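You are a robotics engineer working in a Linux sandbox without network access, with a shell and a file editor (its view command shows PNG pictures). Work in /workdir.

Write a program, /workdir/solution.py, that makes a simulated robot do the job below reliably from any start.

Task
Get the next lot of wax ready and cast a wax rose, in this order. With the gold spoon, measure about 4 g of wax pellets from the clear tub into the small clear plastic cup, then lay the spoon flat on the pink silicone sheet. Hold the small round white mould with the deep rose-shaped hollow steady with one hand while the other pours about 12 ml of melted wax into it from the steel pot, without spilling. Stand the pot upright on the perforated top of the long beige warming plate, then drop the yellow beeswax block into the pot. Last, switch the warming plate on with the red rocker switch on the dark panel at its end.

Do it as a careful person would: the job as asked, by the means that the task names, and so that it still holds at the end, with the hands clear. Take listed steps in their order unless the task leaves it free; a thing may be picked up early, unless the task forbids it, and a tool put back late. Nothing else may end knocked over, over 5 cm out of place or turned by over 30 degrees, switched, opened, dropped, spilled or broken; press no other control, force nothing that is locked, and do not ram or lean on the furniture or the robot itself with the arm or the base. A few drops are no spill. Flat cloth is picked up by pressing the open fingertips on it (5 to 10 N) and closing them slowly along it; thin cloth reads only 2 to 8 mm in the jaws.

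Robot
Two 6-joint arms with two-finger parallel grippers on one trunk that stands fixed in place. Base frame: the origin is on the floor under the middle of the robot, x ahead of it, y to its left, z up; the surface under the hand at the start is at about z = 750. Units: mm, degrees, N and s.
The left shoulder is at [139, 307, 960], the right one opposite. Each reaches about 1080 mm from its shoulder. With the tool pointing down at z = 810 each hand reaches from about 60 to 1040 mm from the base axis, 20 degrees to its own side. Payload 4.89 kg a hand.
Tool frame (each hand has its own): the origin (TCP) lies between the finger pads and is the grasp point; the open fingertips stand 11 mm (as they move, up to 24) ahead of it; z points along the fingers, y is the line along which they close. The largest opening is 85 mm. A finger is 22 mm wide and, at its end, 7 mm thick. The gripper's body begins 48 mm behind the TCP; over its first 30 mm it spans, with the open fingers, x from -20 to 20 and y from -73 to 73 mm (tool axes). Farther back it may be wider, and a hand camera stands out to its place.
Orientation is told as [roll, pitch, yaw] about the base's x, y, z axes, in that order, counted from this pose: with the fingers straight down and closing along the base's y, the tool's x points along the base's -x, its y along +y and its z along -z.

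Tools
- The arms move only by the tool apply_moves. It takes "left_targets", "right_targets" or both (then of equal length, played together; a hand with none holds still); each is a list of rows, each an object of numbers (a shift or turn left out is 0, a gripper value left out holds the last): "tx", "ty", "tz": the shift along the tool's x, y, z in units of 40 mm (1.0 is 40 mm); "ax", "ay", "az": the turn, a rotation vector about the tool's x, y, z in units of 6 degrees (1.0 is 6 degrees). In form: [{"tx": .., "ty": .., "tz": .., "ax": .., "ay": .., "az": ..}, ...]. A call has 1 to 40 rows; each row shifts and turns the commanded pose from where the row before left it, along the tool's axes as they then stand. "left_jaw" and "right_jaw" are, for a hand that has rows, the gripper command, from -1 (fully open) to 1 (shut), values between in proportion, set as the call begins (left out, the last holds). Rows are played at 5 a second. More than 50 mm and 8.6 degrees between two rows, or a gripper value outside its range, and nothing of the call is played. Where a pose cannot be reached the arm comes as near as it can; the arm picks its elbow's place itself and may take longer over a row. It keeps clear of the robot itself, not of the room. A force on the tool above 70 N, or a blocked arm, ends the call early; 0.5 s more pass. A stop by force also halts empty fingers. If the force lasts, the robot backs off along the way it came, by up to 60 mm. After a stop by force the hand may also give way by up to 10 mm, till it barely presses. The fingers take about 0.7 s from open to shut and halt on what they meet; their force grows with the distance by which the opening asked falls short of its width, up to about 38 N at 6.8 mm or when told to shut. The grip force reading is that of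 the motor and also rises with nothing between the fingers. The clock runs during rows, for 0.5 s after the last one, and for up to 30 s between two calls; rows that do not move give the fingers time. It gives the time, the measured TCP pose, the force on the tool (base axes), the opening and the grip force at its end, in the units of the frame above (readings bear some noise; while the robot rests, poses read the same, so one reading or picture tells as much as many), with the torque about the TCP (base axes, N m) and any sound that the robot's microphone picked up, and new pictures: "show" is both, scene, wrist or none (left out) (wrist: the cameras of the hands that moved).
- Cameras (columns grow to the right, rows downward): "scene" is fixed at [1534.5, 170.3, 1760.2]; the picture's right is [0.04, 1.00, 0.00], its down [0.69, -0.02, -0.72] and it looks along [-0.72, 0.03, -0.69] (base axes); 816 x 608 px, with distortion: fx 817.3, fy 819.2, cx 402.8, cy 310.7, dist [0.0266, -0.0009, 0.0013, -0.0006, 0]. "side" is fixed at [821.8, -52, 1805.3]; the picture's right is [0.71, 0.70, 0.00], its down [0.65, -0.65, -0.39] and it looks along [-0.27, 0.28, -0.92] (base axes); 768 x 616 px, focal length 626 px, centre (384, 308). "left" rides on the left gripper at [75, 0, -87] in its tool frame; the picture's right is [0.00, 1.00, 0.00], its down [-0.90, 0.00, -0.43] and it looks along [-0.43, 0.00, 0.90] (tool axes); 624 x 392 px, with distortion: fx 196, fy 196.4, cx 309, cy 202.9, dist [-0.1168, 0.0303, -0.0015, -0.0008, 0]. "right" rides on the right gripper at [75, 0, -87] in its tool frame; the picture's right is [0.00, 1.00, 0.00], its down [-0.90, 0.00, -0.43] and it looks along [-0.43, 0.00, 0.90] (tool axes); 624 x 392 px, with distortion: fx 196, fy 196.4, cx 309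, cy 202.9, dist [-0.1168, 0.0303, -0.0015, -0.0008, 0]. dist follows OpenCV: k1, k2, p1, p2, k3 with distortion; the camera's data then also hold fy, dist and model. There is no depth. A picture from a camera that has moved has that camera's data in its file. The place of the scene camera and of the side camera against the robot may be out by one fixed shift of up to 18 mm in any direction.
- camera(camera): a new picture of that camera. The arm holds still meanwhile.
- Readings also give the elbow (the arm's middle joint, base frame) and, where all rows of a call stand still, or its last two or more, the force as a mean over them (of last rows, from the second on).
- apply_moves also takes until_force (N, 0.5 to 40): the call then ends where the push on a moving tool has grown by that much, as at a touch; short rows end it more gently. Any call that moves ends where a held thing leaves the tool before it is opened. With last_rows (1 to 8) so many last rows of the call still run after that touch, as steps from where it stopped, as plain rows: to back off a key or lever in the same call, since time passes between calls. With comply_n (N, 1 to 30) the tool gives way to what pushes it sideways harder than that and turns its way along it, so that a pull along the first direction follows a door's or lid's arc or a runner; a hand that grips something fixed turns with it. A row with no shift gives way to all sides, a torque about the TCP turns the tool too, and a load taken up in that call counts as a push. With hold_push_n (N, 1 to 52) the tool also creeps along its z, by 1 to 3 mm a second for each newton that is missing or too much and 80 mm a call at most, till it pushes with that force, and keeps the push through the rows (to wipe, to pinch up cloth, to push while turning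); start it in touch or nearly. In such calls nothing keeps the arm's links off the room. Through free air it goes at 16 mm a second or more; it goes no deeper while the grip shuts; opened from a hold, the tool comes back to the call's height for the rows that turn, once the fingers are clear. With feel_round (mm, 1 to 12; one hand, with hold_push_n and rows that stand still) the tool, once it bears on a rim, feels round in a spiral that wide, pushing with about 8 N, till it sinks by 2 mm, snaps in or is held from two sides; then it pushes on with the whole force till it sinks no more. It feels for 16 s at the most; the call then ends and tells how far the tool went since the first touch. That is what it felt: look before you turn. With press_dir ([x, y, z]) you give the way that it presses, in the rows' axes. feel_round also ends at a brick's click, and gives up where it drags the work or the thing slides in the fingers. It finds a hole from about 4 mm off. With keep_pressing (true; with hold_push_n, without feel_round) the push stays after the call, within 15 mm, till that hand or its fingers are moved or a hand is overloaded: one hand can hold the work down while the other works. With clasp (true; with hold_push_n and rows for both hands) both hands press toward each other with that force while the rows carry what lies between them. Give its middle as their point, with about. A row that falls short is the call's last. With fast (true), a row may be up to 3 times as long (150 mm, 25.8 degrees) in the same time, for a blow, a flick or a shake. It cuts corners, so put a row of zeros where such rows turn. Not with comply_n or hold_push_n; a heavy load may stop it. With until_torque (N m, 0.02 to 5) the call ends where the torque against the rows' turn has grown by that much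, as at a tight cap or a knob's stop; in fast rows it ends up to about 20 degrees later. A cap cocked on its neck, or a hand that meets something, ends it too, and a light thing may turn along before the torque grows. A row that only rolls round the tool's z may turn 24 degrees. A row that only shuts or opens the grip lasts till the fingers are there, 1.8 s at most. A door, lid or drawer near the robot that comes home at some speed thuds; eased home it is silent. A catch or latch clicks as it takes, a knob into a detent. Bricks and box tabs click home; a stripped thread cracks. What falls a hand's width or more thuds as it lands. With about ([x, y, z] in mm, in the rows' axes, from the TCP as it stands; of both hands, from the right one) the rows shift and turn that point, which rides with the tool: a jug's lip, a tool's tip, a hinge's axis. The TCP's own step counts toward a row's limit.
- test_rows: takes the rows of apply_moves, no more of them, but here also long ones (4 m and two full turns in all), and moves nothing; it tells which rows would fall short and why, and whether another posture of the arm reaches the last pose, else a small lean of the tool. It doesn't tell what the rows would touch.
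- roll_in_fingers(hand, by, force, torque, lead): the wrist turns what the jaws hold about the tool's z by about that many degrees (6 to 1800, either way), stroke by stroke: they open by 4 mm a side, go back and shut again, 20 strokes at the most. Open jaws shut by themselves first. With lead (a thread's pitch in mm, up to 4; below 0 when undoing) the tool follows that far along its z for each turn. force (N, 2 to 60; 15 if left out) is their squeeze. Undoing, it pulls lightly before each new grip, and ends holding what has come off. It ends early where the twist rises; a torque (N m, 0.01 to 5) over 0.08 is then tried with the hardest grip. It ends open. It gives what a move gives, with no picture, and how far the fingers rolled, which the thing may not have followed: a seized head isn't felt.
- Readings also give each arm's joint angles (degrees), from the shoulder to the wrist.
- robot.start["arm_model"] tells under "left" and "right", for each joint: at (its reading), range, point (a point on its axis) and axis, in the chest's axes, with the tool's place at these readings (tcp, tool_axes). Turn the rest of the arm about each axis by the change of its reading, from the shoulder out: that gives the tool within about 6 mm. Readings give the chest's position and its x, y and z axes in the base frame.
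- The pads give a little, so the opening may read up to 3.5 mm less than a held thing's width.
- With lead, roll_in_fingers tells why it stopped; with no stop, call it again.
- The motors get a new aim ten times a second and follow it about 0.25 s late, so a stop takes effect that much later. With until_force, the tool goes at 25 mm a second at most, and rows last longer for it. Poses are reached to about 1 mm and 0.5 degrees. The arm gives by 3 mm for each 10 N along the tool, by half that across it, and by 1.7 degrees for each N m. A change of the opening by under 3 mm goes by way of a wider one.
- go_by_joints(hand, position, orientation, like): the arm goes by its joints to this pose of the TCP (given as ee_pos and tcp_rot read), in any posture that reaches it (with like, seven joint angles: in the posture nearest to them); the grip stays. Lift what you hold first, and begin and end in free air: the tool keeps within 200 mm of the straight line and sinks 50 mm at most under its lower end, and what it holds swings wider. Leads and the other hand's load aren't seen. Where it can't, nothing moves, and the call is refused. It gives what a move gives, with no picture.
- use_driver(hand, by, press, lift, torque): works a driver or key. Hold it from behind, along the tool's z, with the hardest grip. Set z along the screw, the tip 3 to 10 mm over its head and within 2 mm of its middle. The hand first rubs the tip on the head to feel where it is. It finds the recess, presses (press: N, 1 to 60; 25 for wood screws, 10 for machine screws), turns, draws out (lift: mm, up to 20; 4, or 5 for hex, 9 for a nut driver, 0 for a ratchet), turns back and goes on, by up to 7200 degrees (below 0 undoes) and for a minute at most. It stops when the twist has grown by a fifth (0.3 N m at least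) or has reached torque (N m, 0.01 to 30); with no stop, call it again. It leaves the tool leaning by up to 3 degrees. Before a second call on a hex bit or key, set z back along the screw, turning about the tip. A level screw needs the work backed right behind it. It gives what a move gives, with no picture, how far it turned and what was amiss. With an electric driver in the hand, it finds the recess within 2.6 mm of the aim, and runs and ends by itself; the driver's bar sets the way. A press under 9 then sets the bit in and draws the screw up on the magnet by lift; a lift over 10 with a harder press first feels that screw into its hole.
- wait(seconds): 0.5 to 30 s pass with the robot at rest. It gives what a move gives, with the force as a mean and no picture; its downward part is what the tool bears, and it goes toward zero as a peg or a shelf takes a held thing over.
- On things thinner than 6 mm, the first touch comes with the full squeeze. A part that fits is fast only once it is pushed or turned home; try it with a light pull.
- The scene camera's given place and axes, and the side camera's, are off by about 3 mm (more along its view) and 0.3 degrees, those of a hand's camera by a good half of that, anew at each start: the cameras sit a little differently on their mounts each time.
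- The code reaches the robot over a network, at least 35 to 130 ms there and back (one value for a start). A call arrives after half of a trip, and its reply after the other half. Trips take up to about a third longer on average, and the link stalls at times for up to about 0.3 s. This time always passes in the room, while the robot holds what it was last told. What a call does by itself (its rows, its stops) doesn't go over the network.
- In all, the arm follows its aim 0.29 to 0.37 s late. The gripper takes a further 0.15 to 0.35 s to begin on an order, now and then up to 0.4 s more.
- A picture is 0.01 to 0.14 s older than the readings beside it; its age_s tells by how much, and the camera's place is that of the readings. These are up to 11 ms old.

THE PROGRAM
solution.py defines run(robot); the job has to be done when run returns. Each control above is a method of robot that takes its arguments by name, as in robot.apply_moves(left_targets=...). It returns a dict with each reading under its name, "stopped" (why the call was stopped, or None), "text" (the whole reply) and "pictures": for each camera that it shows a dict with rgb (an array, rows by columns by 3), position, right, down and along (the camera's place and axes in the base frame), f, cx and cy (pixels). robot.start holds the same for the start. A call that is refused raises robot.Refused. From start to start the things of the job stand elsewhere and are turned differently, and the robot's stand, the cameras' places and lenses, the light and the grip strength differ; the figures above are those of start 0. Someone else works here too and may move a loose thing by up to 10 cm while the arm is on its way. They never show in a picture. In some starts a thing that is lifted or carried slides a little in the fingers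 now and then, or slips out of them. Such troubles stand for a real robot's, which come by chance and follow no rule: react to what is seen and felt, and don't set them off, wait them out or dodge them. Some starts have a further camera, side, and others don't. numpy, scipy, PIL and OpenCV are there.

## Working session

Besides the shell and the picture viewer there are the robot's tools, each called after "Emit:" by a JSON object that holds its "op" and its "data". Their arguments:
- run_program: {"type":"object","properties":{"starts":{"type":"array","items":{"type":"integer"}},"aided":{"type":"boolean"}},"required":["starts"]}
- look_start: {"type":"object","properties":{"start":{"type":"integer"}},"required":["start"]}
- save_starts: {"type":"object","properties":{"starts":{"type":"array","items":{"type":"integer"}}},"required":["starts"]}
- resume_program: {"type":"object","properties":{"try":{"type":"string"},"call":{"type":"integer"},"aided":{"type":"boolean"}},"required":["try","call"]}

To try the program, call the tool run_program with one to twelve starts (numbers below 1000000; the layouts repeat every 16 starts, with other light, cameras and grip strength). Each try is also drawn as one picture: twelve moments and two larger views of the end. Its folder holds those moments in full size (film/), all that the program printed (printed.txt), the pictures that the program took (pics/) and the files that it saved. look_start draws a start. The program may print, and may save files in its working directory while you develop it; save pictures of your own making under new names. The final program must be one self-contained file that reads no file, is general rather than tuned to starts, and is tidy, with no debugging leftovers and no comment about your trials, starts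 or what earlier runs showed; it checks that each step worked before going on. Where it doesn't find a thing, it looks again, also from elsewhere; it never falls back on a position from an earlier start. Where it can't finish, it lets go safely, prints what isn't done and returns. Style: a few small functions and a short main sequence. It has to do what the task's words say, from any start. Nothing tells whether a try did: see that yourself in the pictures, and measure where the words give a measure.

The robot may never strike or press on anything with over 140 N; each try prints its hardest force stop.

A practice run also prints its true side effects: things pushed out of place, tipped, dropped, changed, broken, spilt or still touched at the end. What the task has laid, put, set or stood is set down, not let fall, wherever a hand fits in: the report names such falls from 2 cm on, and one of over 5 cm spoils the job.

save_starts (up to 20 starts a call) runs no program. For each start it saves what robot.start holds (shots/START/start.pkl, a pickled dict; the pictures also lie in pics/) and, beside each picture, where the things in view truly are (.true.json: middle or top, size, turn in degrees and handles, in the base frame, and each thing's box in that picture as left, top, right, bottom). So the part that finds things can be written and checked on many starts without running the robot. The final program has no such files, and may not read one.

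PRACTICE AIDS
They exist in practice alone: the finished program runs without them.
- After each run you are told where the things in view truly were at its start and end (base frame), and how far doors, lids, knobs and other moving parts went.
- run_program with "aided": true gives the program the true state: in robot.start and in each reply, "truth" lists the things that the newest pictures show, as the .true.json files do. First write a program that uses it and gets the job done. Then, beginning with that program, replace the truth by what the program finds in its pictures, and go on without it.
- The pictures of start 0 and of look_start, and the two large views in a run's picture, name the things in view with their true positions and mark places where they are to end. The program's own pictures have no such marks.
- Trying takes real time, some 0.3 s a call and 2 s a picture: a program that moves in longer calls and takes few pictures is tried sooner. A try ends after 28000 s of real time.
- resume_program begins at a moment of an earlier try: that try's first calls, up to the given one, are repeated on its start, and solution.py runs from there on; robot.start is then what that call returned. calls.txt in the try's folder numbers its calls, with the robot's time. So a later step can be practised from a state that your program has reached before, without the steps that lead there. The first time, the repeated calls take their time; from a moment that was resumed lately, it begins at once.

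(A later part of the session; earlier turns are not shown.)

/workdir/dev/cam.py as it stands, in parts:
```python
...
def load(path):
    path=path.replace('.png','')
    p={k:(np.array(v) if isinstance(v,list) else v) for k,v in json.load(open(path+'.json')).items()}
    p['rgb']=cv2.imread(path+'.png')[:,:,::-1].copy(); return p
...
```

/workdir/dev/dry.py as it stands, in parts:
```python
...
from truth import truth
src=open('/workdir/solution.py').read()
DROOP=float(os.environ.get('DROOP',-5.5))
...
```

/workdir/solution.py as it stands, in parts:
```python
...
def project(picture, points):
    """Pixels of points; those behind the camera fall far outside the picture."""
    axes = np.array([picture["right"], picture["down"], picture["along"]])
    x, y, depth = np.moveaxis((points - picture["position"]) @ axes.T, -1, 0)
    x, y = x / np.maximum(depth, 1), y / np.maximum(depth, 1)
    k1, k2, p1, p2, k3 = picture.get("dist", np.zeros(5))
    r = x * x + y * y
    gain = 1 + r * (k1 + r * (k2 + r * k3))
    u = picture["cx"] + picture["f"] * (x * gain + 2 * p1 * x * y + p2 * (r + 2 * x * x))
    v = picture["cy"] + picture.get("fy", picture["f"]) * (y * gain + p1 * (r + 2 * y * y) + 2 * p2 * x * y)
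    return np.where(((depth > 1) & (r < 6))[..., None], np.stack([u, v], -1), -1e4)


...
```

View /workdir/runs/037_start259/film.png

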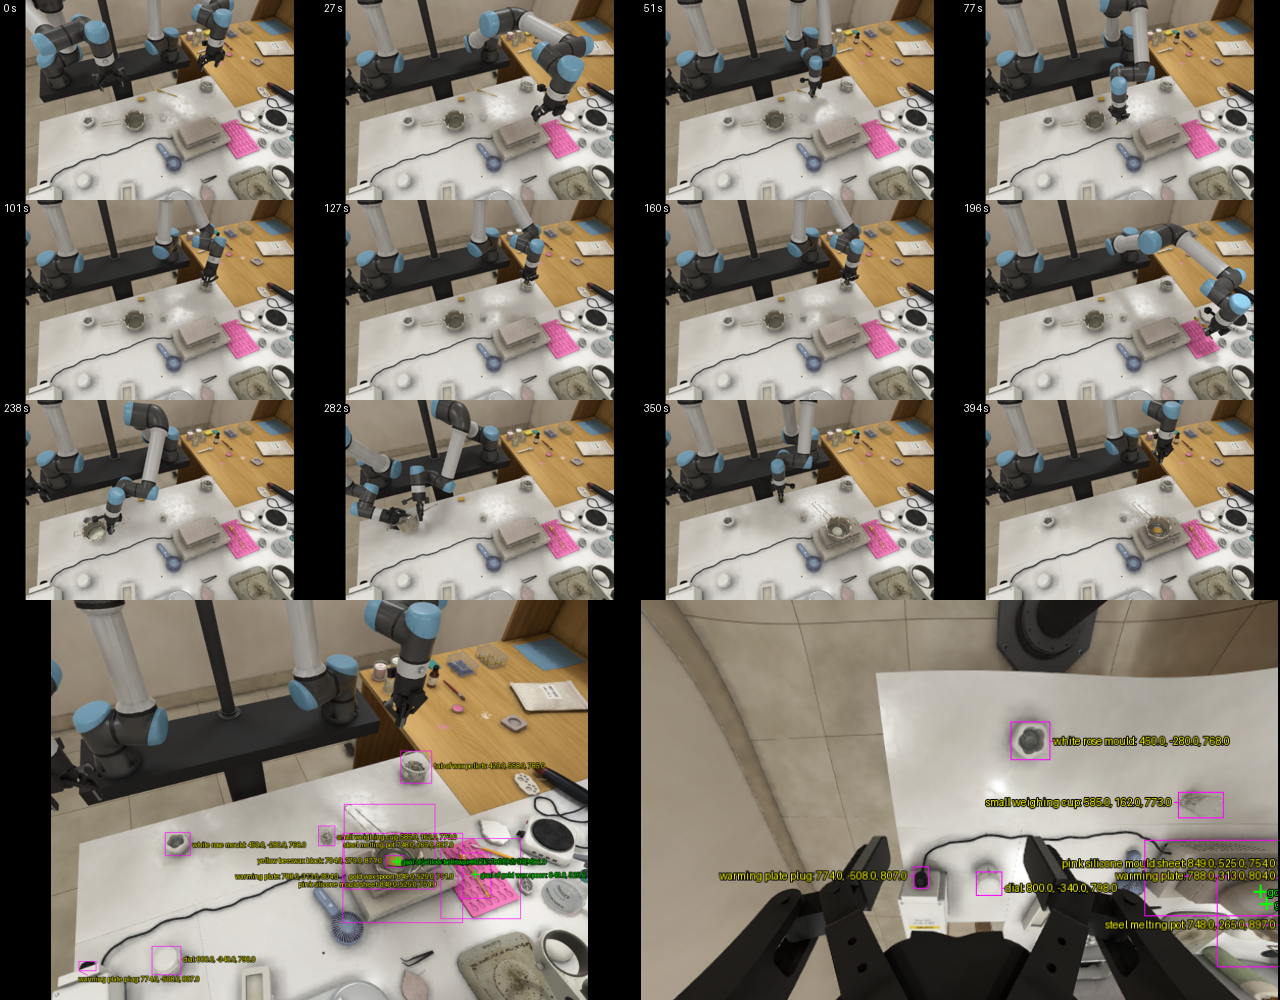

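```bash
cd /workdir; ls runs/037_start259/pics | tr '\n' ' '; ls runs/037_start259/film; cat runs/037_start259/printed.txt; ls dev
```

```text
000_left.json 000_left.png 000_right.json 000_right.png 000_scene.json 000_scene.png 000_side.json 000_side.png 001_right.json 001_right.png 002_right.json 002_right.png 003_left.json 003_left.png 005_left.json 005_left.png 006_left.json 006_left.png 010_left.json 010_left.png 017_left.json 017_left.png 018_left.json 018_left.png 025_left.json 025_left.png 026_left.json 026_left.png 031_left.json 031_left.png 032_left.json 032_left.png 037_left.json 037_left.png 038_left.json 038_left.png 043_left.json 043_left.png 044_left.json 044_left.png 049_left.json 049_left.png 050_left.json 050_left.png 055_left.json 055_left.png 056_left.json 056_left.png 061_left.json 061_left.png 062_left.json 062_left.png 066_left.json 066_left.png 068_left.json 068_left.png 072_left.json 072_left.png 073_left.json 073_left.png 079_left.json 079_left.png 081_left.json 081_left.png 086_left.json 086_left.png 091_right.json 091_right.png 095_right.json 095_right.png 096_left.json 096_left.png 097_left.json 097_left.png 102_right.json 102_right.png 103_left.json 103_left.png 104_left.json 104_left.png 109_right.json 109_right.png 110_left.json 110_left.png 111_left.json 111_left.png 116_right.json 116_right.png 121_left.json 121_left.png 124_left.json 124_left.png 125_left.json 125_left.png 130_left.json 130_left.png 131_left.json 131_left.png 136_left.json 136_left.png 137_left.json 137_left.png 140_left.json 140_left.png 141_left.json 141_left.png 143_left.json 143_left.png 144_left.json 144_left.png 00_0s.png
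01_27s.png
02_51s.png
03_77s.png
04_101s.png
05_127s.png
06_160s.png
07_196s.png
08_238s.png
09_282s.png
10_350s.png
11_394s.png
measure_pellets: the spoon slipped out of the left hand
3.9 g of pellets are in the cup
11.3 ml of wax are in the mould
D.py
S.py
aid.py
an1.py
base.py
cam.py
dry.py
dump.py
exp1.py
exp10.py
exp11.py
exp12.py
exp13.py
exp14.py
exp2.py
exp3.py
exp4.py
exp5.py
exp6.py
exp7.py
exp8.py
exp9.py
fit.py
kin.py
log.py
map.py
mc_spoon.py
mont.py
mscore.py
pours.py
pressroom.py
prof.py
roll.py
roll2.py
shots.py
solution_023.py
solution_037.py
src_before_roll
sum.sh
sv.py
tilt.py
times.py
trace.py
truth.py
```

```bash
cd /workdir; cat runs/037_start259/pics/116_right.json | head -c 700; echo; cat > dev/endcheck.py <<'EOF'
import sys,glob,json,re,cv2,numpy as np
exec(open('/workdir/solution.py').read())
P={248:((500,334),(582,-318)),249:((652,121),(407,-284)),250:((598,424),(433,-336)),251:((577,156),(458,-206)),252:((607,274),(477,-331)),253:((576,141),(515,-343)),
254:((652,90),(673,-76)),255:((565,129),(519,-324)),256:((530,136),(626,-63)),257:((380,225),(625,-298)),258:((353,162),(580,-166)),259:((585,162),(450,-280))}
tiles=[[],[]]
for s,places in P.items():
    files=sorted(glob.glob(f'/workdir/runs/037_start{s}/pics/*_left.json')+glob.glob(f'/workdir/runs/037_start{s}/pics/*_right.json'))
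    for k,(xy,z,lim) in enumerate(zip(places,(760,780),(260,175))):
        p3=np.array([*xy,z],float); best=None
        for f in files:
            c=json.load(open(f)); c={a:(np.array(b) if isinstance(b,list) else b) for a,b in c.items()}
            if 'position' not in c: continue
            d=norm(c['position']-p3); u=project(c,p3[None])[0]
            if d<lim and 120<u[0]<500 and 40<u[1]<300: best=f,u,d
        f,u,d=best; im=cv2.imread(f[:-4]+'png'); r=int(196*(45 if k==0 else 50)/d)
        t=cv2.resize(cv2.getRectSubPix(im,(2*r,2*r),tuple(map(float,u))),(250,250),interpolation=cv2.INTER_CUBIC)
        cv2.putText(t,f'{s} {f.split("/")[-1][:3]}',(4,16),0,.5,(0,0,255),1); tiles[k].append(t)
rows=[np.hstack(T[i:i+6]) for T in tiles for i in (0,6)]
cv2.imwrite('/workdir/dev/endcheck.png',np.vstack(rows))
EOF
python dev/endcheck.py
```

```text
{"position": [434.7, -323.7, 883.5], "right": [0.9397, -0.3421, -0.0043], "down": [-0.2774, -0.7545, -0.5947], "along": [0.2002, 0.56, -0.8039], "f": 196.0, "cx": 309.0, "cy": 202.9, "fy": 196.4, "dist": [-0.1168, 0.0303, -0.0015, -0.0008, 0], "model": "radial", "age_s": 0.039}
```

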